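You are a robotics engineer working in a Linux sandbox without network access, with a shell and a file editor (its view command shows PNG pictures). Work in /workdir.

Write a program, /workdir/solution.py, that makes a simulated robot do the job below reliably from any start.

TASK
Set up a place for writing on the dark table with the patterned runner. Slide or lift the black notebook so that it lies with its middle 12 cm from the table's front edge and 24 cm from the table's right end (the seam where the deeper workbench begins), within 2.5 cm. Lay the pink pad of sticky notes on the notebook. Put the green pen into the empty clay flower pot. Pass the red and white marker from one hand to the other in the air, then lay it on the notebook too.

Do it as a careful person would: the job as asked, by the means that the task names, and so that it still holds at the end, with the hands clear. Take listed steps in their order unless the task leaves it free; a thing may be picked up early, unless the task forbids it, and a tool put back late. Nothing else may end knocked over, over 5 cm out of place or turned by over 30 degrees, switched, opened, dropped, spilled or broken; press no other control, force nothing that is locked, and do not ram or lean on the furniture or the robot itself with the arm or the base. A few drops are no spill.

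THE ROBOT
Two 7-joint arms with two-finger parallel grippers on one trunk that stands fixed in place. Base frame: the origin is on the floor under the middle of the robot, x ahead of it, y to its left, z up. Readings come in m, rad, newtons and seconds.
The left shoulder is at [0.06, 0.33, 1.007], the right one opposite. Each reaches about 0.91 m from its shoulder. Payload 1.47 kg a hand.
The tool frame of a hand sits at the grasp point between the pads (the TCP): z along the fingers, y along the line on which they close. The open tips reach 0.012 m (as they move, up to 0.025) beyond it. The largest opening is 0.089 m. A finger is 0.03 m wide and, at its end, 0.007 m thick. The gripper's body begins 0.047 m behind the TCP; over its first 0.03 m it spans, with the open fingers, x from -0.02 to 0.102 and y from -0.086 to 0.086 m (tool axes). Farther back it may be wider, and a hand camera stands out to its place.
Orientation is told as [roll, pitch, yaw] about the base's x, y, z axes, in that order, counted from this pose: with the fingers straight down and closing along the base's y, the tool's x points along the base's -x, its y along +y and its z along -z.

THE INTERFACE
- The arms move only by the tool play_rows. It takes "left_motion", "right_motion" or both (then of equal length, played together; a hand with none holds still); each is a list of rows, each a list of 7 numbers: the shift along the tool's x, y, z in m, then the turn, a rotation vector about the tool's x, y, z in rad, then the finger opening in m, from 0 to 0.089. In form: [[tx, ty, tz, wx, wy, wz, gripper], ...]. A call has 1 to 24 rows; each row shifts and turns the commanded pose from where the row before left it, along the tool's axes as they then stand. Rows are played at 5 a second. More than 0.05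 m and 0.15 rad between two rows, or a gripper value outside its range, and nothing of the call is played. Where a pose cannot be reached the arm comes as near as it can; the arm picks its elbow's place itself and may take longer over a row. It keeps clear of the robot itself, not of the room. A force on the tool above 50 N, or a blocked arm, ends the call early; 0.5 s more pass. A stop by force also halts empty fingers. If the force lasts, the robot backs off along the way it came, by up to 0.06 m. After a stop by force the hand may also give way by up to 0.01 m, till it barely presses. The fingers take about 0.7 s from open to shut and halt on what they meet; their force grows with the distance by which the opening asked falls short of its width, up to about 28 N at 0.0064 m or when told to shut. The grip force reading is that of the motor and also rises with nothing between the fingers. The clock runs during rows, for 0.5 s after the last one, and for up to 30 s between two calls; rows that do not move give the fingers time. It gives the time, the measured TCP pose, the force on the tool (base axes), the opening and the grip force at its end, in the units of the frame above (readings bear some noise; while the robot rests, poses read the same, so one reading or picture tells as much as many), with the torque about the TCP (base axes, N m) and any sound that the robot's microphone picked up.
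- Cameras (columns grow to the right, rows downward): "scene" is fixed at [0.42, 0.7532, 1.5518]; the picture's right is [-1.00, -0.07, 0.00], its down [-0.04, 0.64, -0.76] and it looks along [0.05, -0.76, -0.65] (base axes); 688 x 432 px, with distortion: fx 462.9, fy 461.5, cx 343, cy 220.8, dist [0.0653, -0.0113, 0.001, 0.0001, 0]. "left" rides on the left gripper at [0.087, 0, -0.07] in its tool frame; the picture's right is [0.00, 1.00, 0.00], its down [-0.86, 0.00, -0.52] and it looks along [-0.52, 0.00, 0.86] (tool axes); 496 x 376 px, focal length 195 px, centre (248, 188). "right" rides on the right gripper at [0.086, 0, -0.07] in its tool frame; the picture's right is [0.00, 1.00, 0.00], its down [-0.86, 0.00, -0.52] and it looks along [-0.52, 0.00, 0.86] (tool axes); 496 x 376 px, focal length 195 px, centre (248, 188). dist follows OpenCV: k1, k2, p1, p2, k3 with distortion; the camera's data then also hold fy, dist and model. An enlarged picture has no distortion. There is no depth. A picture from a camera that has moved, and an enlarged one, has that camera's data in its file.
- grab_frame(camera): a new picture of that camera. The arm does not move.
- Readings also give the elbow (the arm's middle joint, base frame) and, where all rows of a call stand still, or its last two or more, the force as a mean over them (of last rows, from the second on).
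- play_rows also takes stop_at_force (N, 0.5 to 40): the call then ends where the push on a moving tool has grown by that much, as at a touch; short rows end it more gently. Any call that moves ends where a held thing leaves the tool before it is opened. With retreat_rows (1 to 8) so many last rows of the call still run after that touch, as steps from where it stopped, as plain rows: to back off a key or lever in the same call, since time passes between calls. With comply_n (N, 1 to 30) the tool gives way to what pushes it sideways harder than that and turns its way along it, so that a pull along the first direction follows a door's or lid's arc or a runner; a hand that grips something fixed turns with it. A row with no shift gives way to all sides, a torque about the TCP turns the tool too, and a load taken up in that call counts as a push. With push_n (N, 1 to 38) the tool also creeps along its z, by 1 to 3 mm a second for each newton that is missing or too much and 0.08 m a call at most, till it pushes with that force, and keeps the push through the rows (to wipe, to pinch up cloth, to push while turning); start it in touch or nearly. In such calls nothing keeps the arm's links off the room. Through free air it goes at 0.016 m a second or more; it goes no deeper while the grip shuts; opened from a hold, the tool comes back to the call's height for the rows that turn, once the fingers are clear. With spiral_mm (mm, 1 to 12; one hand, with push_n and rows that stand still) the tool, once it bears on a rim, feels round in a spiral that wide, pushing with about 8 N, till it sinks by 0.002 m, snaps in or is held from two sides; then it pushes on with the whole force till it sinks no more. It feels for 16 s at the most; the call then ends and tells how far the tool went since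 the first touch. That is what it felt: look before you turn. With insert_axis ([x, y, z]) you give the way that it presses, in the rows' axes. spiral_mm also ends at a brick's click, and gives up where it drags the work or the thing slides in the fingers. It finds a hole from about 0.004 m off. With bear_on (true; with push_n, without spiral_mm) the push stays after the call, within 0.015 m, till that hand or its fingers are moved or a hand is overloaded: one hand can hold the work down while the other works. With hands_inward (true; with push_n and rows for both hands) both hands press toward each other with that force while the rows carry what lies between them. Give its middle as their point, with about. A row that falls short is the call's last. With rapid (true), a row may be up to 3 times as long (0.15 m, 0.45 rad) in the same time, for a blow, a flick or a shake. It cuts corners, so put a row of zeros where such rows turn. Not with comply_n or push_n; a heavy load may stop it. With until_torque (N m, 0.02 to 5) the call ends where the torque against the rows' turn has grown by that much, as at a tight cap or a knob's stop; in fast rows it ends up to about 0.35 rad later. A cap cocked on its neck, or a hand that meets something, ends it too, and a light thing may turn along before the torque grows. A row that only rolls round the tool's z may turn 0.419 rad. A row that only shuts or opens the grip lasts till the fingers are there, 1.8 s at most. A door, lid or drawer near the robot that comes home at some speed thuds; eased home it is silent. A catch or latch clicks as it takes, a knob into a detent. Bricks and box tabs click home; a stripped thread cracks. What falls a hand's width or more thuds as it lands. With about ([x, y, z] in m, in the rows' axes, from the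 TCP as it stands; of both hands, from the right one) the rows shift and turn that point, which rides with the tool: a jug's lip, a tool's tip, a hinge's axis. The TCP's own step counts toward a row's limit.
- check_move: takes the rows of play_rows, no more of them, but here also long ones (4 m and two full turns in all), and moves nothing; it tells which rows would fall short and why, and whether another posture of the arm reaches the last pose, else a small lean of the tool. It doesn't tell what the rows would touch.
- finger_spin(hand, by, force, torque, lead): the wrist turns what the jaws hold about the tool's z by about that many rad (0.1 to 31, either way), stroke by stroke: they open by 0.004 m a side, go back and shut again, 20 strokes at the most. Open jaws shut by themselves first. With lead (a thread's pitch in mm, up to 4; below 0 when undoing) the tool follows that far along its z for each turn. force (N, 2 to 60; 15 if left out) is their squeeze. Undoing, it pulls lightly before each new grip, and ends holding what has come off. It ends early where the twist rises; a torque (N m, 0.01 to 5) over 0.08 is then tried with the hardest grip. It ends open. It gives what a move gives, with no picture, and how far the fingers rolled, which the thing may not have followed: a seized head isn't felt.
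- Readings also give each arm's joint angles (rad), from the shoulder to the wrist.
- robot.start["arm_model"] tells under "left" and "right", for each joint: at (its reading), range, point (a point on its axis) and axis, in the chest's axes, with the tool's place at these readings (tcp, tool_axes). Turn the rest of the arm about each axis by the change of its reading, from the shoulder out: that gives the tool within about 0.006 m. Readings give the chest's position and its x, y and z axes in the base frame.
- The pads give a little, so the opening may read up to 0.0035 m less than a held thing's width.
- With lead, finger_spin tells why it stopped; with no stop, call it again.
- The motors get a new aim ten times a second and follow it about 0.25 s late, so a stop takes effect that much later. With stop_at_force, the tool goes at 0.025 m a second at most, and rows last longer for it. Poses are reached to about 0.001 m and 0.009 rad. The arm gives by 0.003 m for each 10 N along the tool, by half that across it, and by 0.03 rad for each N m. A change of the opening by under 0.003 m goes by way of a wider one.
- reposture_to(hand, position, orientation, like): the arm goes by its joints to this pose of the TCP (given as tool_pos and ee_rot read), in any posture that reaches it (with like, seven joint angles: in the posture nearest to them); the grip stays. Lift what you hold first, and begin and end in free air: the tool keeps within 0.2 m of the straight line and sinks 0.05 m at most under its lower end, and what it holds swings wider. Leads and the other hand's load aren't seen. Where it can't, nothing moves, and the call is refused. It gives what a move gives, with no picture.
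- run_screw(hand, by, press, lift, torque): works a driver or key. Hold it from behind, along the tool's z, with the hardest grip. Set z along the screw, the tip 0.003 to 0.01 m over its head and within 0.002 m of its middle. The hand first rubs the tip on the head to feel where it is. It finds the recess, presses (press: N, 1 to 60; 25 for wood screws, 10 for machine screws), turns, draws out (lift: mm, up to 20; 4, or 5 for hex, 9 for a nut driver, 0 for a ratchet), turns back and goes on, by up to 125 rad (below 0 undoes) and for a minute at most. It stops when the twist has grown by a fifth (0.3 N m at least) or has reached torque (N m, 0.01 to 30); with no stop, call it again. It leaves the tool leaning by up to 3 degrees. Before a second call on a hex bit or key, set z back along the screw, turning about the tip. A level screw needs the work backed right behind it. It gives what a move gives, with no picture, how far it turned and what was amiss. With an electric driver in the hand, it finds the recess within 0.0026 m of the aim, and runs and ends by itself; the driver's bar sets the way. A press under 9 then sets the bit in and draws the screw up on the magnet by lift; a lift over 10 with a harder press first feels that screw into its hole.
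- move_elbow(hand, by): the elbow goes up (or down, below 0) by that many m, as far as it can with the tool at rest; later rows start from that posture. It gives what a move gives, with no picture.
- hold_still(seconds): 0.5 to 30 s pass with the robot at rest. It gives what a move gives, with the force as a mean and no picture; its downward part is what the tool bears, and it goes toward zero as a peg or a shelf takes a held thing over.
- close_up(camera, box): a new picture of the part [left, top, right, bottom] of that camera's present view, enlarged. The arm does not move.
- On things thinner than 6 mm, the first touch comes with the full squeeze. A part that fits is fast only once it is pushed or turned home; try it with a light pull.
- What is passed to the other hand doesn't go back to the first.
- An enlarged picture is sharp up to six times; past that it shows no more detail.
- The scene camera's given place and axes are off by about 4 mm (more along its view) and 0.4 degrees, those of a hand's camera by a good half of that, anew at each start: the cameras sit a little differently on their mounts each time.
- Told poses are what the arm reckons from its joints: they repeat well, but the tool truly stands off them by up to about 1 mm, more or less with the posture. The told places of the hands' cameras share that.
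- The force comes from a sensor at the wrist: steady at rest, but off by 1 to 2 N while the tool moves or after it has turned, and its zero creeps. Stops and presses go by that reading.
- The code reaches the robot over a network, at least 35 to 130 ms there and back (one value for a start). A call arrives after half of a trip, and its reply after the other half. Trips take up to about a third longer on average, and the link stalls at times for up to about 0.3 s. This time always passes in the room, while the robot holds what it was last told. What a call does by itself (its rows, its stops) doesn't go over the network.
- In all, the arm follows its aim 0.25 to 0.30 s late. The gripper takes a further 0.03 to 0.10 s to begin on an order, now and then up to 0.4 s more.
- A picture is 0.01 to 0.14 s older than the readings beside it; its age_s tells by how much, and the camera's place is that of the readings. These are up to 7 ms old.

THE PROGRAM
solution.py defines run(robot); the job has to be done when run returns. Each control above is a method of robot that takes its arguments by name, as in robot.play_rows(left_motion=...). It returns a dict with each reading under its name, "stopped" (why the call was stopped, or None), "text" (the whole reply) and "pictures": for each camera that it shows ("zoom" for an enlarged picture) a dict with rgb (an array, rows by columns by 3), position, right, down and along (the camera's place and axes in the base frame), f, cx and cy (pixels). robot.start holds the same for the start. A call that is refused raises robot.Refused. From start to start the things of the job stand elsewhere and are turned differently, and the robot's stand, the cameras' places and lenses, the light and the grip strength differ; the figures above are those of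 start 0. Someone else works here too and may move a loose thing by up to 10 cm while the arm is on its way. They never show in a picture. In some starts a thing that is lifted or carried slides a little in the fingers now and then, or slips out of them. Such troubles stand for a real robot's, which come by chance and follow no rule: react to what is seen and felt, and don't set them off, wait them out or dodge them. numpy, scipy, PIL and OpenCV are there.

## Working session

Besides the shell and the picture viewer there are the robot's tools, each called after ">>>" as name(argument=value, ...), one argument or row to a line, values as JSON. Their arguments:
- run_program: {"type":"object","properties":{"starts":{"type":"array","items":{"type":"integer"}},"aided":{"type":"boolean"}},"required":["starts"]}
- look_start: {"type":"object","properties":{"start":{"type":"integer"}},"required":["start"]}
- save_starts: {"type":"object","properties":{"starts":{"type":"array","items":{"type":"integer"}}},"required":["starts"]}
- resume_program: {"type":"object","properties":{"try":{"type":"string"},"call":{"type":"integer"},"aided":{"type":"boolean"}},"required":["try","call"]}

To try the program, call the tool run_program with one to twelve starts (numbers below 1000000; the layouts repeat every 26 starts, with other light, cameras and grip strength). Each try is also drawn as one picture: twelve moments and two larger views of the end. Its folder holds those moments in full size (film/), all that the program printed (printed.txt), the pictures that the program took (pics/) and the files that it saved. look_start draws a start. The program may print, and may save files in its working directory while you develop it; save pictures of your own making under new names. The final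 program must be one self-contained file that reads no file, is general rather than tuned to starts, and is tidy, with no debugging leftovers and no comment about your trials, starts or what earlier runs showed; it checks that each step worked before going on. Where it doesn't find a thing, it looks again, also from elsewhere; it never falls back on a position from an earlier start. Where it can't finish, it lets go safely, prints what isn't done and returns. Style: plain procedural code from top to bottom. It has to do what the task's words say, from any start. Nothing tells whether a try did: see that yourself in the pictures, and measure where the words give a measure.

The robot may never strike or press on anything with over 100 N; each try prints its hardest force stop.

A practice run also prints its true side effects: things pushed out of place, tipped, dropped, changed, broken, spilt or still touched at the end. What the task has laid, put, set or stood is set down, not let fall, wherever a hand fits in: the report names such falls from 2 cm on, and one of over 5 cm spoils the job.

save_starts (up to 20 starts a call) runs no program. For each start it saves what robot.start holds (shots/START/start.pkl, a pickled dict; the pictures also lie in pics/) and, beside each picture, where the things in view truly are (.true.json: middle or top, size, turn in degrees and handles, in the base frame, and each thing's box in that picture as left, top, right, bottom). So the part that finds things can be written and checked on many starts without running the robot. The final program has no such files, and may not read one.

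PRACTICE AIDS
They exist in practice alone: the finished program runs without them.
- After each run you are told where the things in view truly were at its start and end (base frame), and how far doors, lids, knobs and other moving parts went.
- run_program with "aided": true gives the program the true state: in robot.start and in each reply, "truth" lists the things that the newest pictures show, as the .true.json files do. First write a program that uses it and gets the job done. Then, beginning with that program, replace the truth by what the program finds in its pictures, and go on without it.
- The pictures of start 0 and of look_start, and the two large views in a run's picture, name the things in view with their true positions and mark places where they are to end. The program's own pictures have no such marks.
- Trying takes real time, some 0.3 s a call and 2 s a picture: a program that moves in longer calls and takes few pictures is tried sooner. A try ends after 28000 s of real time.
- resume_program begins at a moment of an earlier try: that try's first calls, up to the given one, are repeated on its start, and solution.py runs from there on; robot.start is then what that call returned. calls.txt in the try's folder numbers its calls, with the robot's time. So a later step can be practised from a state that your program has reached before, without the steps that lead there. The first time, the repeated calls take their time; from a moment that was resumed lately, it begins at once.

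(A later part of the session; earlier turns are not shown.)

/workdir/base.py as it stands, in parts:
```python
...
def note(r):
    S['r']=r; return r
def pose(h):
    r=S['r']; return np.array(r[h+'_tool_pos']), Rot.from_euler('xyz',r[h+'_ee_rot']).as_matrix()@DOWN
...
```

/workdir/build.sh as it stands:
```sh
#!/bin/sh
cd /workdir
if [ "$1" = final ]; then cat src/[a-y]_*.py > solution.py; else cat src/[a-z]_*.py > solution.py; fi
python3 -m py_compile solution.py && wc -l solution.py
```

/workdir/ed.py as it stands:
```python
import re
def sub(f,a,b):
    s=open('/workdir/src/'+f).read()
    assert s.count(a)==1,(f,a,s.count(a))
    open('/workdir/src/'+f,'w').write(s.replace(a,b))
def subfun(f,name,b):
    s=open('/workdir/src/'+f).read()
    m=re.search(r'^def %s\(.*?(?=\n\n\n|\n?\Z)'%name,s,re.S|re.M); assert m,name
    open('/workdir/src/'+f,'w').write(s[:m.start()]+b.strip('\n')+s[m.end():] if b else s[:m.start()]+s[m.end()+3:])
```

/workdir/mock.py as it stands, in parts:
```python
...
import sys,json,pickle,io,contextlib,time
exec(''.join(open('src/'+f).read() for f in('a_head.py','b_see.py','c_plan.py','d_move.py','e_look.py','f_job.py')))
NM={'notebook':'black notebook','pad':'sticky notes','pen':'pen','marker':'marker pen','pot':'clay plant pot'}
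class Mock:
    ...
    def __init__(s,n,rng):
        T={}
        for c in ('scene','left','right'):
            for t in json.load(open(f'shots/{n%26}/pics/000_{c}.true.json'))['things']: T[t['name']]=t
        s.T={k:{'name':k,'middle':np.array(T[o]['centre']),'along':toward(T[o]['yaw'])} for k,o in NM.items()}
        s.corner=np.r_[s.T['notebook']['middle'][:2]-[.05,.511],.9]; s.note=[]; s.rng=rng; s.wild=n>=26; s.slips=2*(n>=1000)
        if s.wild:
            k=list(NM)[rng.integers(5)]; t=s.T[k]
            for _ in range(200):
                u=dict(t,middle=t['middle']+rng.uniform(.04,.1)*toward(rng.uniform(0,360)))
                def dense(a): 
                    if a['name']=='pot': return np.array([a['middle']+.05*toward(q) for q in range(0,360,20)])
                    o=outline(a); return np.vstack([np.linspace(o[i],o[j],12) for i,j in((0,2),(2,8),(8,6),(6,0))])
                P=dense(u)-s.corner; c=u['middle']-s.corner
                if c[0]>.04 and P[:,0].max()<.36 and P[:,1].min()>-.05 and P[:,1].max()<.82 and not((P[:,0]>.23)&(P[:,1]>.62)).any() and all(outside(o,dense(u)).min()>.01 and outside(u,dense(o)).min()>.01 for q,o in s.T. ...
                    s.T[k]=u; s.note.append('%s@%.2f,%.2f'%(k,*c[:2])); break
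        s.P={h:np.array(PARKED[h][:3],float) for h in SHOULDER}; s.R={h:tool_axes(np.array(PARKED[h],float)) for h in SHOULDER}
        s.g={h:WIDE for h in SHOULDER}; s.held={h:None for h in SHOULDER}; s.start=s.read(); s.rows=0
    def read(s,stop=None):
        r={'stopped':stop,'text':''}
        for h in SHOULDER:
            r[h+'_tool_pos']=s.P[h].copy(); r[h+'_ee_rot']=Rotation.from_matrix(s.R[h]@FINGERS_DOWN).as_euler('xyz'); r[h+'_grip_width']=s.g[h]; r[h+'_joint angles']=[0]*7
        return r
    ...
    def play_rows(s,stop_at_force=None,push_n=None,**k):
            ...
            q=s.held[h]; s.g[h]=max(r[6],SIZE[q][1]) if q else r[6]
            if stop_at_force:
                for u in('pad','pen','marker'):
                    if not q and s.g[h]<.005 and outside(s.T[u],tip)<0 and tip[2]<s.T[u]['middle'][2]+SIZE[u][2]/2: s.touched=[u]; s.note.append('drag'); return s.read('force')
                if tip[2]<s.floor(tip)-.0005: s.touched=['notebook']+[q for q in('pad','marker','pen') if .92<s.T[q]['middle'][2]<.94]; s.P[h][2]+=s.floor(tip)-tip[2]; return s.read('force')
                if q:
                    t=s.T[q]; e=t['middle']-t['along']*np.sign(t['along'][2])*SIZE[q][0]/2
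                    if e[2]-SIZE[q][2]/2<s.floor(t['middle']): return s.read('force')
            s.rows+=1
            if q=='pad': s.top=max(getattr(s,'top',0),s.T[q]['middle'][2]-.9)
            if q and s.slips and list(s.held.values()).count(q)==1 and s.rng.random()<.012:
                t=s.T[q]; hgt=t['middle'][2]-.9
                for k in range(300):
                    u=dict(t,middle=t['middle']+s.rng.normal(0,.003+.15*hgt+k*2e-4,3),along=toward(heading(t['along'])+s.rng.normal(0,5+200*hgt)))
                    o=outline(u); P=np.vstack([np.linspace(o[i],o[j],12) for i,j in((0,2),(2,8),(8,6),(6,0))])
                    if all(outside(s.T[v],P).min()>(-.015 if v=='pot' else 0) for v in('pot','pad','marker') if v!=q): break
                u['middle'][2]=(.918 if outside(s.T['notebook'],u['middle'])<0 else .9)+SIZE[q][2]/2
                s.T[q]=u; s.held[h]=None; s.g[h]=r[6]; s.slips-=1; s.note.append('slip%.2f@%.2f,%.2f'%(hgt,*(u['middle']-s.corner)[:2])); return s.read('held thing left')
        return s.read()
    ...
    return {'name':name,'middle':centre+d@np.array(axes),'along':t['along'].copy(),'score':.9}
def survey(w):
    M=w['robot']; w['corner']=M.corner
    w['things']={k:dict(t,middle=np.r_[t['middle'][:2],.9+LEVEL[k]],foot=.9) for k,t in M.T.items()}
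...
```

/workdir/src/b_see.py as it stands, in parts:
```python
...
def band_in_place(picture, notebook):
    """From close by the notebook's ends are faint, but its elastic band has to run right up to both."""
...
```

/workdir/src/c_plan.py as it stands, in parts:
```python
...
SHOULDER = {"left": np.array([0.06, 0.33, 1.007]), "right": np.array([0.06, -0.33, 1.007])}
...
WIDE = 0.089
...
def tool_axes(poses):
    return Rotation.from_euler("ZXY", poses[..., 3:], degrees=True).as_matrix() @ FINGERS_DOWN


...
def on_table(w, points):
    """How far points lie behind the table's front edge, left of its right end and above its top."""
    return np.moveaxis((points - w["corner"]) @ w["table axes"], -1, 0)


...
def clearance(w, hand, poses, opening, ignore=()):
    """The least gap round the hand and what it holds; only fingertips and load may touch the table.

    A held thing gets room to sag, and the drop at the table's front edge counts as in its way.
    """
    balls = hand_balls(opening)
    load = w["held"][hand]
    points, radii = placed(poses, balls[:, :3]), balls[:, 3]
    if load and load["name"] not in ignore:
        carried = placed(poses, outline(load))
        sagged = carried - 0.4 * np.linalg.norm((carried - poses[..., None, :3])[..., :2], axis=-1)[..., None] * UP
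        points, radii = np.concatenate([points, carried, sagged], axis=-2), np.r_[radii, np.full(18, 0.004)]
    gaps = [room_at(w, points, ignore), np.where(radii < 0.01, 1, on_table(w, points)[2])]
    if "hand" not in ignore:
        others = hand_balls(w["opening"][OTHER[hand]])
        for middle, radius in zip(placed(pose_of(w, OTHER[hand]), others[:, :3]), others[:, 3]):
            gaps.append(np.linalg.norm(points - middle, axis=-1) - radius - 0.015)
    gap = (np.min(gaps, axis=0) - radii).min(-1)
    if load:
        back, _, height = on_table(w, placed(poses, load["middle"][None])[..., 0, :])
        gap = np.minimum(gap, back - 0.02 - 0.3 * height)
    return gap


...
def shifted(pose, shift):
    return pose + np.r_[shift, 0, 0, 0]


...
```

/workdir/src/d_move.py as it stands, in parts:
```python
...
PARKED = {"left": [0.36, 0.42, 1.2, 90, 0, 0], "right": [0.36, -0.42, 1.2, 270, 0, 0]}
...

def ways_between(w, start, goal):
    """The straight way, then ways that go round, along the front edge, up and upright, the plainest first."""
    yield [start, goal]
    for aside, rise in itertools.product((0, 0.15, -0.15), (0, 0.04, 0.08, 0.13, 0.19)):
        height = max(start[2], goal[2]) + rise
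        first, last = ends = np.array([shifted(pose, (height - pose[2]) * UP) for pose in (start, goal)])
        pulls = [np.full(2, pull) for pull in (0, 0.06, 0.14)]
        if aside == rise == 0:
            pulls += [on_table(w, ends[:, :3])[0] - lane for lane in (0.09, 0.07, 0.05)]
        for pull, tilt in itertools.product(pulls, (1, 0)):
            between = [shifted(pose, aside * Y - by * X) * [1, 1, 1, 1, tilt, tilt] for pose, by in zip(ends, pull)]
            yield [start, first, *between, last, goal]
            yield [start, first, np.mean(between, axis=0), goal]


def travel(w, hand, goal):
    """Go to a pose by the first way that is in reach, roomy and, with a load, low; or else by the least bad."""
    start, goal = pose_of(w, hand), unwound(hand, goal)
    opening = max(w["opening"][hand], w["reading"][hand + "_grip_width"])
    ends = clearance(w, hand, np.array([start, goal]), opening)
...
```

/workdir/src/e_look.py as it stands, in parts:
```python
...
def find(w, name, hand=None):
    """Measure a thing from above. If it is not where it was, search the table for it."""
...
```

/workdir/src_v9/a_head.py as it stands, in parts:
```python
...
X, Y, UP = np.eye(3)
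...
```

```bash
cd /workdir; python3 - <<'E'
from ed import *
sub('c_plan.py','back - 0.02 - 0.3 * height)','back - 0.02 - 0.3 * np.minimum(height, 0.13))')
s=open('mock.py').read()
s=s.replace("def survey(w):","def band_in_place(p,n): return True\ndef survey(w):")
open('mock.py','w').write(s)
E
./build.sh; export OMP_NUM_THREADS=1 OPENBLAS_NUM_THREADS=1; python3 mock.py 'range(26)' | cut -c1-200; (python3 mock.py 'range(1000,1200)' > /tmp/mock1.txt 2>&1 &)
```

```text
1422 solution.py
```

>>> run_program(
  starts=[0,1,4,7,16,18],
  aided=true,
)

```text
start 0: the program ran to its end; ended at 311 s after 191 calls; force stops 0; side effects: none; picture: runs/010_start0/film.png
truly, at the start (base frame, m): black notebook middle [0.5, 0.121, 0.909], turned 0.0 degrees; dark table top top [0.54, -0.17, 0.9], turned -90.0 degrees; sticky notes middle [0.681, 0.14, 0.905], turned 1.0 degrees; pen middle [0.61, 0.344, 0.905], turned 41.0 degrees; clay plant pot middle [0.7, 0.03, 0.95], turned -90.0 degrees; marker pen middle [0.706, -0.145, 0.909], turned -115.0 degrees; notebook cover middle [0.501, 0.121, 0.917], turned to -0.0 degrees (shut 0.0, open 178.0); elastic band middle [0.552, 0.121, 0.918], slid to -0.0 (shut 0.0, open 0.029); hex driver middle [0.566, 0.443, 0.908], turned -86.0 degrees
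truly, at the end (base frame, m): black notebook middle [0.57, -0.148, 0.909], turned 0.0 degrees; dark table top top [0.54, -0.17, 0.9], turned -90.0 degrees; sticky notes middle [0.566, -0.099, 0.923], turned 0.0 degrees; pen middle [0.704, 0.017, 0.966], turned 113.0 degrees; clay plant pot middle [0.7, 0.03, 0.95], turned -90.0 degrees; marker pen middle [0.573, -0.202, 0.929], turned 0.0 degrees; hex driver middle [0.566, 0.443, 0.908], turned -86.0 degrees; hex driver middle [0.565, 0.461, 0.908], turned -88.0 degrees; hex driver middle [0.564, 0.481, 0.908], turned -88.0 degrees; bottle opener middle [0.505, -0.346, 0.906], turned -146.0 degrees; key ring middle [0.537, -0.325, 0.903], turned to -0.5 degrees (shut -5.0, open 150.0); red battery lead middle [0.72, 0.42, 0.992]; black battery lead middle [0.725, 0.419, 0.995]; pack A yellow plug middle [0.722, 0.476, 0.992], turned 7.0 degrees; pack A white balance plug middle [0.72, 0.434, 0.978], turned 15.0 degrees; balance lead middle [0.726, 0.41, 0.979]
truly, parts that move: notebook cover turns from 0 (shut) to 178 (open) degrees: -0 at the start, -0 to -0 on the way, -0 at the end; elastic band slides from 0 (shut) to 29 (open) mm: -0 at the start, -0 to -0 on the way, 0 at the end; carton outer flap turns from 0 (shut) to 110 (open) degrees: 112 at the start, 112 to 112 on the way, 112 at the end; carton inner flap turns from 0 (shut) to 110 (open) degrees: 122 at the start, 107 to 122 on the way, 107 at the end; toadstool garden turns from 0 (shut) to 360 (open) degrees: -0 at the start, -0 to -0 on the way, -0 at the end; key ring turns from -5 (shut) to 150 (open) degrees: -0.5 at the start, -0.5 to -0.5 on the way, -0.5 at the end; carton inner flap turns from 0 (shut) to 110 (open) degrees: 107 at the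 start, 107 to 107 on the way, 107 at the end; carton inner flap turns from 0 (shut) to 110 (open) degrees: 122 at the start, 122 to 122 on the way, 122 at the end
Trying again to pass the marker over and lay it on the notebook: the marker is not in the right hand

start 1: the program ran to its end; ended at 276 s after 167 calls; force stops 0; side effects: none; picture: runs/010_start1/film.png
truly, at the start (base frame, m): black notebook middle [0.5, 0.171, 0.909], turned 0.0 degrees; dark table top top [0.54, -0.12, 0.9], turned -90.0 degrees; sticky notes middle [0.675, 0.194, 0.905], turned 82.0 degrees; pen middle [0.561, 0.364, 0.905], turned 120.0 degrees; clay plant pot middle [0.7, 0.08, 0.95], turned -90.0 degrees; marker pen middle [0.742, -0.153, 0.909], turned -128.0 degrees; notebook cover middle [0.501, 0.171, 0.917], turned to -0.0 degrees (shut 0.0, open 178.0); elastic band middle [0.552, 0.171, 0.918], slid to -0.0 (shut 0.0, open 0.029)
truly, at the end (base frame, m): black notebook middle [0.572, -0.102, 0.909], turned -1.0 degrees; dark table top top [0.54, -0.12, 0.9], turned -90.0 degrees; sticky notes middle [0.567, -0.051, 0.923], turned 89.0 degrees; pen middle [0.706, 0.067, 0.965], turned 117.0 degrees; clay plant pot middle [0.7, 0.08, 0.95], turned -90.0 degrees; marker pen middle [0.572, -0.161, 0.927], turned -2.0 degrees; hex driver middle [0.566, 0.493, 0.908], turned -86.0 degrees; hex driver middle [0.565, 0.511, 0.908], turned -88.0 degrees; hex driver middle [0.564, 0.531, 0.908], turned -88.0 degrees; bottle opener middle [0.505, -0.296, 0.906], turned -146.0 degrees; hex driver middle [0.562, 0.55, 0.908], turned -88.0 degrees; key ring middle [0.537, -0.275, 0.903], turned to -0.5 degrees (shut -5.0, open 150.0);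 red battery lead middle [0.72, 0.47, 0.992]; black battery lead middle [0.725, 0.469, 0.995]; balance lead middle [0.726, 0.46, 0.979]; pack A yellow plug middle [0.722, 0.526, 0.992], turned 7.0 degrees
truly, parts that move: notebook cover turns from 0 (shut) to 178 (open) degrees: -0 at the start, -0 to -0 on the way, -0 at the end; elastic band slides from 0 (shut) to 29 (open) mm: -0 at the start, -0 to 1.2 on the way, 1.2 at the end; carton outer flap turns from 0 (shut) to 110 (open) degrees: 112 at the start, 112 to 112 on the way, 112 at the end; carton inner flap turns from 0 (shut) to 110 (open) degrees: 122 at the start, 107 to 122 on the way, 122 at the end; toadstool garden turns from 0 (shut) to 360 (open) degrees: -0 at the start, -0 to -0 on the way, -0 at the end; key ring turns from -5 (shut) to 150 (open) degrees: -0.5 at the start, -0.5 to -0.5 on the way, -0.5 at the end; winding key turns from 0 (shut) to 190 (open) degrees: -0 at the start, -0 to -0 on the way, -0 at the end; carton outer flap turns from 0 (shut) to 110 (open) degrees: 112 at the start, 112 to 112 on the way, 112 at the end

start 4: the program ran to its end; ended at 273 s after 169 calls; force stops 0; side effects: none; picture: runs/010_start4/film.png
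truly, at the start (base frame, m): black notebook middle [0.55, 0.121, 0.909], turned 0.0 degrees; dark table top top [0.59, -0.17, 0.9], turned -90.0 degrees; sticky notes middle [0.692, 0.192, 0.905], turned 170.0 degrees; pen middle [0.645, 0.341, 0.905], turned -72.0 degrees; clay plant pot middle [0.699, 0.042, 0.95], turned 88.0 degrees; marker pen middle [0.74, -0.342, 0.909], turned 54.0 degrees; notebook cover middle [0.551, 0.121, 0.917], turned to -0.0 degrees (shut 0.0, open 178.0); elastic band middle [0.603, 0.121, 0.918], slid to -0.0 (shut 0.0, open 0.029); bottle opener middle [0.555, -0.346, 0.906], turned -146.0 degrees
truly, at the end (base frame, m): black notebook middle [0.62, -0.15, 0.909], turned 1.0 degrees; dark table top top [0.59, -0.17, 0.9], turned -90.0 degrees; sticky notes middle [0.601, -0.09, 0.923], turned -179.0 degrees; pen middle [0.704, 0.027, 0.966], turned -61.0 degrees; clay plant pot middle [0.699, 0.042, 0.95], turned 88.0 degrees; marker pen middle [0.627, -0.185, 0.927], turned 3.0 degrees; hex driver middle [0.616, 0.442, 0.908], turned -86.0 degrees; hex driver middle [0.615, 0.461, 0.908], turned -88.0 degrees; bottle opener middle [0.555, -0.346, 0.906], turned -146.0 degrees; hex driver middle [0.614, 0.48, 0.908], turned -88.0 degrees; hex driver middle [0.613, 0.499, 0.908], turned -88.0 degrees; key ring middle [0.586, -0.325, 0.903], turned to -0.5 degrees (shut -5.0, open 150.0); nut bag middle [0.549, 0.706, 0.929], turned -43.0 degrees
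truly, parts that move: notebook cover turns from 0 (shut) to 178 (open) degrees: -0 at the start, -0 to -0 on the way, -0 at the end; elastic band slides from 0 (shut) to 29 (open) mm: -0 at the start, -0 to -0 on the way, 0 at the end; carton outer flap turns from 0 (shut) to 110 (open) degrees: 112 at the start, 112 to 112 on the way, 112 at the end; carton inner flap turns from 0 (shut) to 110 (open) degrees: 122 at the start, 107 to 122 on the way, 107 at the end; key ring turns from -5 (shut) to 150 (open) degrees: -0.5 at the start, -0.5 to -0.5 on the way, -0.5 at the end; toadstool garden turns from 0 (shut) to 360 (open) degrees: -0 at the start, -0 to -0 on the way, -0 at the end; winding key turns from 0 (shut) to 190 (open) degrees: -0 at the start, -0 to -0 on the way, -0 at the end; carton inner flap turns from 0 (shut) to 110 (open) degrees: 107 at the start, 107 to 107 on the way, 107 at the end

start 7: the program ran to its end; ended at 333 s after 223 calls; force stops 0; side effects: none; picture: runs/010_start7/film.png
truly, at the start (base frame, m): black notebook middle [0.45, 0.071, 0.909], turned 0.0 degrees; dark table top top [0.49, -0.22, 0.9], turned -90.0 degrees; sticky notes middle [0.57, 0.25, 0.905], turned -29.0 degrees; pen middle [0.425, 0.278, 0.905], turned 91.0 degrees; clay plant pot middle [0.601, -0.006, 0.95], turned 99.0 degrees; marker pen middle [0.694, -0.242, 0.909], turned -146.0 degrees; notebook cover middle [0.451, 0.071, 0.917], turned to -0.0 degrees (shut 0.0, open 178.0); elastic band middle [0.503, 0.071, 0.918], slid to -0.0 (shut 0.0, open 0.029)
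truly, at the end (base frame, m): black notebook middle [0.526, -0.2, 0.909], turned 0.0 degrees; dark table top top [0.49, -0.22, 0.9], turned -90.0 degrees; sticky notes middle [0.528, -0.15, 0.923], turned 0.0 degrees; pen middle [0.611, -0.017, 0.965], turned 117.0 degrees; clay plant pot middle [0.601, -0.006, 0.95], turned 99.0 degrees; marker pen middle [0.531, -0.253, 0.929], turned 180.0 degrees; hex driver middle [0.514, 0.43, 0.908], turned -88.0 degrees; hex driver middle [0.515, 0.411, 0.908], turned -88.0 degrees; hex driver middle [0.516, 0.392, 0.908], turned -86.0 degrees; bottle opener middle [0.455, -0.396, 0.906], turned -146.0 degrees; key ring middle [0.486, -0.375, 0.903], turned to -0.5 degrees (shut -5.0, open 150.0); red battery lead middle [0.67, 0.37, 0.992]; black battery lead middle [0.675, 0.369, 0.995]; notebook cover middle [0.527, -0.2, 0.917], turned to -0.0 degrees (shut 0.0, open 178.0); battery pack middle [0.674, 0.349, 0.937], turned -75.0 degrees; elastic band middle [0.579, -0.2, 0.918], slid to 0.0 (shut 0.0, open 0.029)
truly, parts that move: notebook cover turns from 0 (shut) to 178 (open) degrees: -0 at the start, -0 to -0 on the way, -0 at the end; elastic band slides from 0 (shut) to 29 (open) mm: -0 at the start, -0 to -0 on the way, 0 at the end; carton outer flap turns from 0 (shut) to 110 (open) degrees: 112 at the start, 112 to 112 on the way, 112 at the end; carton inner flap turns from 0 (shut) to 110 (open) degrees: 122 at the start, 122 to 122 on the way, 122 at the end; carton inner flap turns from 0 (shut) to 110 (open) degrees: 107 at the start, 107 to 107 on the way, 107 at the end; toadstool garden turns from 0 (shut) to 360 (open) degrees: -0 at the start, -0 to -0 on the way, -0 at the end; key ring turns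 from -5 (shut) to 150 (open) degrees: -0.5 at the start, -0.5 to -0.5 on the way, -0.5 at the end; carton inner flap turns from 0 (shut) to 110 (open) degrees: 122 at the start, 107 to 122 on the way, 107 at the end
Trying again to slide the notebook to its place: the notebook seems to have been moved
Trying again to lay the pad on the notebook: the pad is not in the left hand
Trying again to pass the marker over and lay it on the notebook: the marker is not in the right hand

start 16: the program ran to its end; ended at 279 s after 170 calls; force stops 0; side effects: none; picture: runs/010_start16/film.png
truly, at the start (base frame, m): black notebook middle [0.5, 0.121, 0.909], turned 0.0 degrees; dark table top top [0.54, -0.17, 0.9], turned -90.0 degrees; sticky notes middle [0.67, 0.166, 0.905], turned 70.0 degrees; pen middle [0.599, 0.344, 0.905], turned 7.0 degrees; clay plant pot middle [0.719, -0.015, 0.95], turned 3.0 degrees; marker pen middle [0.717, -0.307, 0.909], turned -115.0 degrees; notebook cover middle [0.501, 0.121, 0.917], turned to -0.0 degrees (shut 0.0, open 178.0); elastic band middle [0.553, 0.121, 0.918], slid to -0.0 (shut 0.0, open 0.029); hex driver middle [0.566, 0.442, 0.908], turned -86.0 degrees
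truly, at the end (base frame, m): black notebook middle [0.572, -0.146, 0.909], turned 0.0 degrees; dark table top top [0.54, -0.17, 0.9], turned -90.0 degrees; sticky notes middle [0.567, -0.094, 0.923], turned 90.0 degrees; pen middle [0.724, -0.028, 0.965], turned 114.0 degrees; clay plant pot middle [0.719, -0.015, 0.95], turned 3.0 degrees; marker pen middle [0.572, -0.203, 0.929], turned 179.0 degrees; hex driver middle [0.566, 0.442, 0.908], turned -86.0 degrees; bottle opener middle [0.505, -0.346, 0.906], turned -146.0 degrees; red battery lead middle [0.72, 0.42, 0.992]; black battery lead middle [0.725, 0.419, 0.995]; pack A white balance plug middle [0.72, 0.434, 0.978], turned 15.0 degrees; notebook cover middle [0.574, -0.146, 0.917], turned to -0.0 degrees (shut 0.0, open 178.0); red battery lead middle [0.758, 0.428, 0.996]
truly, parts that move: notebook cover turns from 0 (shut) to 178 (open) degrees: -0 at the start, -0 to -0 on the way, -0 at the end; elastic band slides from 0 (shut) to 29 (open) mm: -0 at the start, -0 to -0 on the way, 0 at the end; carton outer flap turns from 0 (shut) to 110 (open) degrees: 112 at the start, 112 to 112 on the way, 112 at the end; carton inner flap turns from 0 (shut) to 110 (open) degrees: 122 at the start, 107 to 122 on the way, 122 at the end; toadstool garden turns from 0 (shut) to 360 (open) degrees: -0 at the start, -0 to -0 on the way, -0 at the end; key ring turns from -5 (shut) to 150 (open) degrees: -0.5 at the start, -0.5 to -0.5 on the way, -0.5 at the end; carton inner flap turns from 0 (shut) to 110 (open) degrees: 122 at the start, 122 to 122 on the way, 122 at the end; carton inner flap turns from 0 (shut) to 110 (open) degrees: 107 at the start, 107 to 107 on the way, 107 at the end
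Trying again to slide the notebook to its place: the notebook seems to have been moved

start 18: the program ran to its end; ended at 366 s after 223 calls; force stops 0; side effects: none; picture: runs/010_start18/film.png
truly, at the start (base frame, m): black notebook middle [0.5, 0.121, 0.909], turned 0.0 degrees; dark table top top [0.54, -0.17, 0.9], turned -90.0 degrees; sticky notes middle [0.65, 0.18, 0.905], turned -90.0 degrees; pen middle [0.561, 0.31, 0.905], turned -28.0 degrees; clay plant pot middle [0.666, 0.056, 0.95], turned -103.0 degrees; marker pen middle [0.763, -0.301, 0.911], turned -8.0 degrees; notebook cover middle [0.501, 0.121, 0.917], turned to -0.0 degrees (shut 0.0, open 178.0); bottle opener middle [0.505, -0.346, 0.906], turned -146.0 degrees; elastic band middle [0.553, 0.121, 0.918], slid to -0.0 (shut 0.0, open 0.029)
truly, at the end (base frame, m): black notebook middle [0.57, -0.152, 0.909], turned 0.0 degrees; dark table top top [0.54, -0.17, 0.9], turned -90.0 degrees; sticky notes middle [0.566, -0.096, 0.923], turned -90.0 degrees; pen middle [0.676, 0.045, 0.965], turned 125.0 degrees; clay plant pot middle [0.666, 0.056, 0.95], turned -103.0 degrees; marker pen middle [0.568, -0.206, 0.929], turned 179.0 degrees; hex driver middle [0.566, 0.442, 0.908], turned -86.0 degrees; hex driver middle [0.565, 0.461, 0.908], turned -88.0 degrees; hex driver middle [0.564, 0.48, 0.908], turned -88.0 degrees; bottle opener middle [0.505, -0.346, 0.906], turned -146.0 degrees; hex driver middle [0.563, 0.499, 0.908], turned -88.0 degrees; key ring middle [0.536, -0.325, 0.903], turned to -0.5 degrees (shut -5.0, open 150.0); red battery lead middle [0.72, 0.42, 0.992]; black battery lead middle [0.725, 0.419, 0.995]; pack A yellow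 plug middle [0.722, 0.476, 0.992], turned 7.0 degrees; notebook cover middle [0.571, -0.152, 0.917], turned to -0.0 degrees (shut 0.0, open 178.0)
truly, parts that move: notebook cover turns from 0 (shut) to 178 (open) degrees: -0 at the start, -0 to -0 on the way, -0 at the end; elastic band slides from 0 (shut) to 29 (open) mm: -0 at the start, -0 to -0 on the way, 0 at the end; carton outer flap turns from 0 (shut) to 110 (open) degrees: 112 at the start, 112 to 112 on the way, 112 at the end; carton inner flap turns from 0 (shut) to 110 (open) degrees: 122 at the start, 107 to 122 on the way, 107 at the end; toadstool garden turns from 0 (shut) to 360 (open) degrees: -0 at the start, -0 to -0 on the way, -0 at the end; key ring turns from -5 (shut) to 150 (open) degrees: -0.5 at the start, -0.5 to -0.5 on the way, -0.5 at the end; winding key turns from 0 (shut) to 190 (open) degrees: -0 at the start, -0 to -0 on the way, -0 at the end; carton inner flap turns from 0 (shut) to 110 (open) degrees: 107 at the start, 107 to 107 on the way, 107 at the end
Trying again to slide the notebook to its place: the notebook seems to have been moved
Trying again to lay the pad on the notebook: the pad seems to have been moved
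```

```bash
cd /workdir; cat > S.py <<'E'
import sys,re,json
import numpy as np
for d in sys.argv[1:]:
    L=open(d+'/log.txt').read().split('\n'); print('==',d,L[-2][:40]); last=None; lastin=None; push=False
    for i,l in enumerate(L,1):
        s=l.strip()
        if s.startswith('glide'): push='push_n' in s
        if s.startswith('snap'): push=True
        if s.startswith('!!'):
            m=s[s.find('Error('):][:110] if 'Error(' in s else s[:150]
            if last is None or m!=last[0] or i-last[1]>12: print(i,'!!',s.split()[1],m)
            last=(m,i)
        elif 'MOVED' in s and not('notebook' in s and push):
            v=np.array(re.search(r'MOVED \[(.*?)\]',s).group(1).split(),float)
            if 'pen ' in s and np.linalg.norm(v)<17 and '0.96' in s: continue
            print(i,s[:110])
        elif 'INHAND' in s:
            v=np.array(re.search(r'INHAND \[(.*?)\]',s).group(1).split(),float)
            if abs(v).max()>6 and (lastin is None or abs(v-lastin).max()>3): print(i,s[:110])
            lastin=v
        elif s.startswith('#') and ' F [' in s:
            F=json.loads(re.search(r' F (\[.*?\])',s).group(1))
            if np.linalg.norm(F)>(22 if push else 8): print(i,s[:100])
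        elif 'has_slid' in s and 'True' in s.split('->')[-1] or s.startswith('draw_clear') or s.startswith('free_hands'): print(i,s[:100])
E
python3 S.py runs/010*; cat /tmp/mock1.txt | wc -l; grep -c Stopping /tmp/mock1.txt; grep Stopping /tmp/mock1.txt | sed 's/([-0-9,]*)//g; s/the [a-z]* is not in the [a-z]* hand//g' | cut -c1-330
```

```text
== runs/010_start0 real 317.8642919063568 touch None
457 TRUE marker [0.705, -0.146, 0.942] -116.0 2 INHAND [7 1 1]
465 TRUE marker [0.703, -0.139, 0.908] -55.0 162 INHAND [ 21 -23 113]
466 !! glide Error('the marker is not in the right hand')
538 TRUE marker [0.703, -0.139, 0.943] -55.0 161 INHAND [ 7 -1  2]
== runs/010_start1 real 308.7625586986542 touch None
461 TRUE marker [0.742, -0.153, 0.944] -128.0 0 INHAND [9 0 0]
525 TRUE marker [0.572, -0.161, 0.927] -2.0 147 MOVED [ 0 -7 -3] turn -2
== runs/010_start16 real 299.38252115249634 touch None
118 TRUE notebook [0.533, 0.173, 0.909] -1.0 0 MOVED [33 52  0] turn -1
128 !! draw_notebook Error('the notebook seems to have been moved')
== runs/010_start18 real 392.8018879890442 touch None
221 !! draw_notebook Error('the notebook seems to have been moved')
341 TRUE pad [0.597, 0.213, 0.905] -90.0 0 MOVED [-53  33   0] turn 0
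346 !! pick_up Error('the pad seems to have been moved')
350 TRUE pad [0.588, 0.219, 0.905] -90.0 0 MOVED [-6  4  0] turn 0
501 TRUE pen [0.561, 0.312, 0.94] -30.0 2 INHAND [ 7  0 -1]
== runs/010_start4 real 300.95127058029175 touch None
523 TRUE marker [0.627, -0.185, 0.927] 3.0 54 MOVED [ 0  3 -3] turn 2
== runs/010_start7 real 360.8015387058258 touch None
114 TRUE notebook [0.474, 0.031, 0.909] -1.0 0 MOVED [ 24 -40   0] turn -1
124 !! draw_notebook Error('the notebook seems to have been moved')
271 TRUE pad [0.441, -0.125, 0.919] 0.0 22 INHAND [-1 11 38]
272 !! glide Error('the pad is not in the left hand')
337 TRUE pad [0.486, -0.124, 0.953] 0.0 21 INHAND [ 9  1 -9]
358 TRUE pad [0.528, -0.15, 0.923] 0.0 0 MOVED [  2   1 -15] turn 1
448 has_slid  left pic27 -> True
561 TRUE marker [0.694, -0.243, 0.942] -146.0 0 INHAND [12 -1  0]
569 TRUE marker [0.661, -0.252, 0.909] -125.0 18 INHAND [29  1 60]
570 !! glide Error('the marker is not in the right hand')
96
3
1003 693/0.06 pad@0.12,0.68 +lpad -lpad +lpen sag slip0.15@0.34,0.43 put the pen :  put the pen : the pen could not be gripped where it lay Stopping: th: the pen could not be gripped where it lay
1041 643/0.06 pot@0.30,0.38 +lpad -lpad +lpen slip0.17@0.36,0.38 put the pen :  put the pen : the pen could not be gripped where it lay Stopping: th: the pen could not be gripped where it lay
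1043 805/0.05 marker@0.20,0.27 +lpad -lpad +lpen -lpen pass the mar: a finger met something beside the marker Stopping: a : a finger met something beside the marker
```

```bash
cd /workdir; ./L 010_start7 262,272 170; ./L 010_start7 312,362 170
```

```text
 #86 t 128.6 [.569,.249,.954] w 0.076 F [-0.2,0.2,0.1] q [0.5,0.2,-0.3,1.9,0.1,1.1,-2.0] 
 TRUE pad [0.57,0.251,0.94] -29.0 0 INHAND [-1 0 4]
 -> left
lay_down left (([.506 -.253 .917] 45.0000 4.5500)) .918 (notebook)
 travel left [.521 -.148 .968 90 0 0]
 TRUE pad [0.57,0.251,0.94] -29.0 0 
 #88 t 135.0 [.451,-.126,.967] w .061 F [0.0,1.5,-0.7] q [0.8,0.4,0.0,1.4,-0.0,1.2,-0.7] stop 24: the held thing left the tool; the commanded 
 TRUE pad [0.441,-0.125,0.919] 0.0 22 INHAND [-1 11 38]
 !! glide RuntimeError('the pad is not in the left hand')
 -> {pad [.443 -.123 .908] [1.0000 .000 .000] .965 .900}
pick_up (right left) {pad [.443 -.123 .908] [1.0000 .000 .000] .965 .900}
 choose_grip (right left) {pad [.443 -.123 .908] [1.0000 .000 .000] .965 .900} (.000) -> (right .089 .000 180 0 21)
 park left
 travel right [.437 -.123 .966 180 0 21]
 #103 t 154.2 [.437,-.123,.965] w .088 F [0.1,0.3,-0.6] q [-0.1,-0.4,0.6,2.5,0.1,0.7,0.5] 
 glide right ([.431 -.123 .945 180 0 21]) .008
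 #105 t 155.7 [.431,-.124,.946] w .088 F [-0.2,-0.1,-0.8] q [-0.1,-0.4,0.7,2.5,0.1,0.6,0.5] 
 glide right ([.431 -.123 .921 180 0 21]) .004 {'stop_at_force': 4}
 #106 t 157.7 [.430,-.123,.921] w .088 F [0.3,0.0,-0.1] q [-0.1,-0.4,0.7,2.6,0.1,0.5,0.5] 
 take_hold right {pad [.437 -.123 .908] [1.0000 .000 .000] .840 .900}
 set_fingers right .062 3
 #107 t 159.3 [0.431,-.123,.922] w 0.076 F [-1.2,-0.9,2.4] q [-0.1,-0.4,0.7,2.6,0.1,0.5,0.5] 
 TRUE notebook [0.526,-0.2,0.909] 0.0 0 
 TRUE pad [0.442,-0.125,0.919] 0.0 22 
 #108 t 161.9 [.474,-.122,0.956] w 0.076 F [-0.2,0.2,-0.6] q [-0.2,-0.3,0.7,2.4,-0.0,0.6,0.5] 
 TRUE pad [0.486,-0.124,0.953] 0.0 21 INHAND [ 9 1 -9]
 -> right
lay_down right (([.506 -.253 .917] 45.0000 4.5500)) .918 (notebook)
 travel right [.515 -.148 .972 180 0 21]
 #110 t 163.1 [.515,-.148,.972] w 0.076 F [0.1,0.5,-0.2] q [-0.2,-0.2,0.6,2.3,-0.1,0.6,0.5] 
 TRUE pad [0.526,-0.15,0.969] 0.0 22 INHAND [ 8 1 -9]
 glide right ([.515 -.148 .929 180 0 21]) .004 {'stop_at_force': 3}
 #111 t 165.7 [.515,-0.149,.940] w 0.076 F [-0.6,-0.5,0.1] q [-0.2,-0.1,0.7,2.4,-0.1,0.6,0.5] stop 10: the force on the tool changed by as much as
 TRUE pad [0.526,-0.15,0.937] -1.0 22 INHAND [ 8 1 -9]
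 -> True
 withdraw right {'up': 0.001}
 #112 t 166.5 [.515,-.149,.941] w 0.076 F [-0.3,-0.3,-0.4] q [-0.2,-0.1,0.7,2.4,-0.1,0.6,0.5] 
 TRUE pad [0.526,-0.151,0.938] -1.0 22 INHAND [ 8 2 -9]
 let_go right
 set_fingers right .089 5
 #113 t 168.1 [.515,-.149,.941] w .086 F [-0.1,-0.2,0.2] q [-0.2,-0.1,0.7,2.4,-0.1,0.6,0.5] 
 TRUE pad [0.528,-0.15,0.923] 0.0 0 MOVED [ 2 1 -15] turn 1
 -> {pad [.522 -.149 .926] .921 [-1.0000 .000 .000]}
 withdraw right {'back': 0.05}
 #114 t 169.7 [.497,-.148,.987] w .086 F [-0.3,-0.3,-0.3] q [-0.2,-0.3,0.6,2.3,0.0,0.7,0.4] 
```

View /workdir/runs/010_start7/film.png

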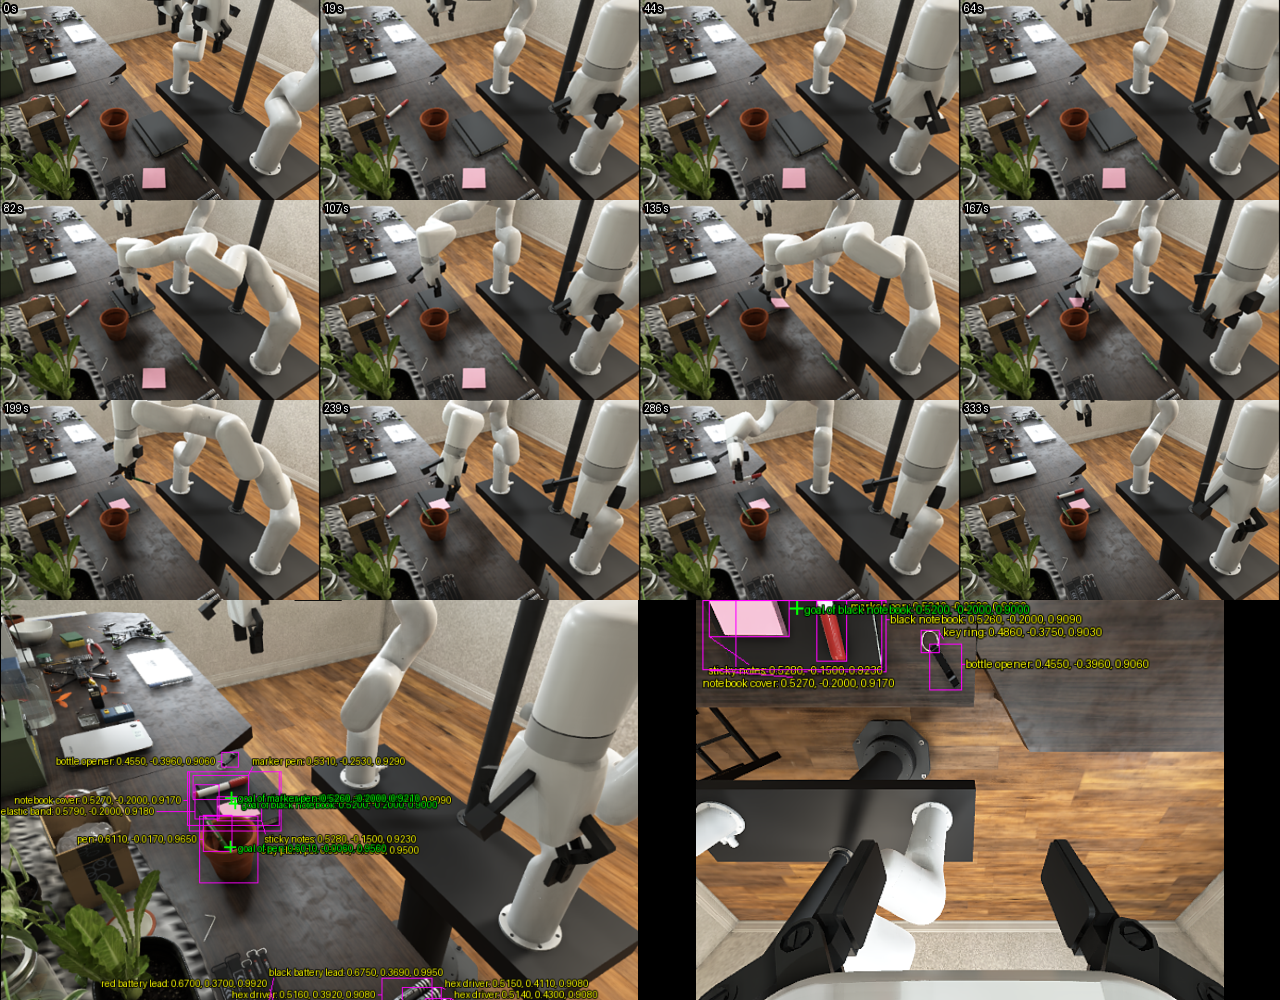

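```bash
cd /workdir; pkill -f mock.py; cat /tmp/mock1.txt | tail -1 | cut -c1-20; grep Stopping /tmp/mock1.txt | sed 's/([-0-9,]*)//g; s/the [a-z]* is not in the [a-z]* hand//g' | cut -c1-250 | tail -n +4; python3 - <<'E'
from ed import *
subfun('d_move.py','ways_between','''
def ways_between(w, start, goal):
    """The straight way, then ways that swerve toward the front edge, then ways that go up, round and upright."""
    def level_ends(rise):
        return [shifted(pose, (max(start[2], goal[2]) + rise - pose[2]) * UP) for pose in (start, goal)]

    yield [start, goal]
    first, last = level_ends(0)
    for lane, shares in itertools.product((0.09, 0.07, 0.05), ((0.3, 0.5), (0.5, 0.75), (0, 0.5), (0, 0.75), (0, 1))):
        between = [first + share * (last - first) for share in shares]
        between = [shifted(pose, min(lane - on_table(w, pose[:3])[0], 0) * X) for pose in between]
        yield [start, first, *between, last, goal]
    for aside, rise, pull, tilt in itertools.product((0, 0.15, -0.15), (0, 0.04, 0.08, 0.13, 0.19),
                                                     (0, 0.06, 0.14), (1, 0)):
        first, last = level_ends(rise)
        between = [shifted(pose, aside * Y - pull * X) * [1, 1, 1, 1, tilt, tilt] for pose in (first, last)]
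        yield [start, first, *between, last, goal]
        yield [start, first, np.mean(between, axis=0), goal]
''')
sub('d_move.py','''    first, last = level_ends(0)
    for lane''','''    first, last = level_ends(0)
    yield [start, first, last, goal]
    for lane''')
s=open('mock.py').read()
s=s.replace("""        if s.wild:
            k=list(NM)[rng.integers(5)]; t=s.T[k]
""","""        s.P={h:np.array(PARKED[h][:3],float) for h in SHOULDER}; s.R={h:tool_axes(np.array(PARKED[h],float)) for h in SHOULDER}
        s.g={h:WIDE for h in SHOULDER}; s.held={h:None for h in SHOULDER}; s.start=s.read(); s.rows=0; s.near={}; s.moves=2*(n>=2000)
        if s.wild and n<2000: s.move(list(NM)[rng.integers(5)])
    def move(s,k):
            t=s.T[k]; rng=s.rng; on=[q for q in('pad','marker','pen') if .92<s.T[q]['middle'][2]<.94] if k=='notebook' else []
""")
s=s.replace("for q,o in s.T.items() if q!=k):\n","for q,o in s.T.items() if q!=k and q not in on):\n                    for q in on: s.T[q]['middle']=s.T[q]['middle']+u['middle']-t['middle']\n")
a=s.index("break\n        s.P={h"); b=s.index("    def read")
s=s[:a]+"break\n"+s[b:]
s=s.replace("""            s.rows+=1
""","""            s.rows+=1
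            for k in('notebook','pad','pen','marker'):
                nr=np.linalg.norm(s.P[h]-s.T[k]['middle'])<.14
                if nr and not s.near.get((h,k)) and s.moves and s.T[k]['middle'][2]<.93 and s.rng.random()<.25: s.moves-=1; s.move(k)
                s.near[h,k]=nr
""")
s=s.replace("def band_in_place(p,n): return True","def band_in_place(p,n): return np.linalg.norm((p['M'].T['notebook']['middle']-n['middle'])[:2])<.012")
s=s.replace("s.note[:12]","s.note[:22]")
open('mock.py','w').write(s)
E
./build.sh; export OMP_NUM_THREADS=1 OPENBLAS_NUM_THREADS=1; python3 mock.py 'range(26)' v | awk '{printf "%s %s %d; ",$1,$2,NF}'; (python3 mock.py 'range(2000,2200)' > /tmp/mock2.txt 2>&1 &)
```

```text
ValueError: operands
1427 solution.py
0 664/0.06 10; 1 659/0.06 10; 2 614/0.06 10; 3 581/0.05 10; 4 691/0.06 10; 5 599/0.05 10; 6 628/0.06 10; 7 578/0.06 10; 8 635/0.06 10; 9 642/0.06 10; 10 697/0.06 10; 11 598/0.06 10; 12 658/0.06 10; 13 659/0.06 10; 14 697/0.06 10; 15 611/0.06 10; 16 567/0.06 10; 17 576/0.06 10; 18 760/0.06 10; 19 725/0.06 10; 20 588/0.06 10; 21 650/0.06 10; 22 588/0.06 10; 23 635/0.06 10; 24 739/0.06 10; 25 590/0.06 10; 
```

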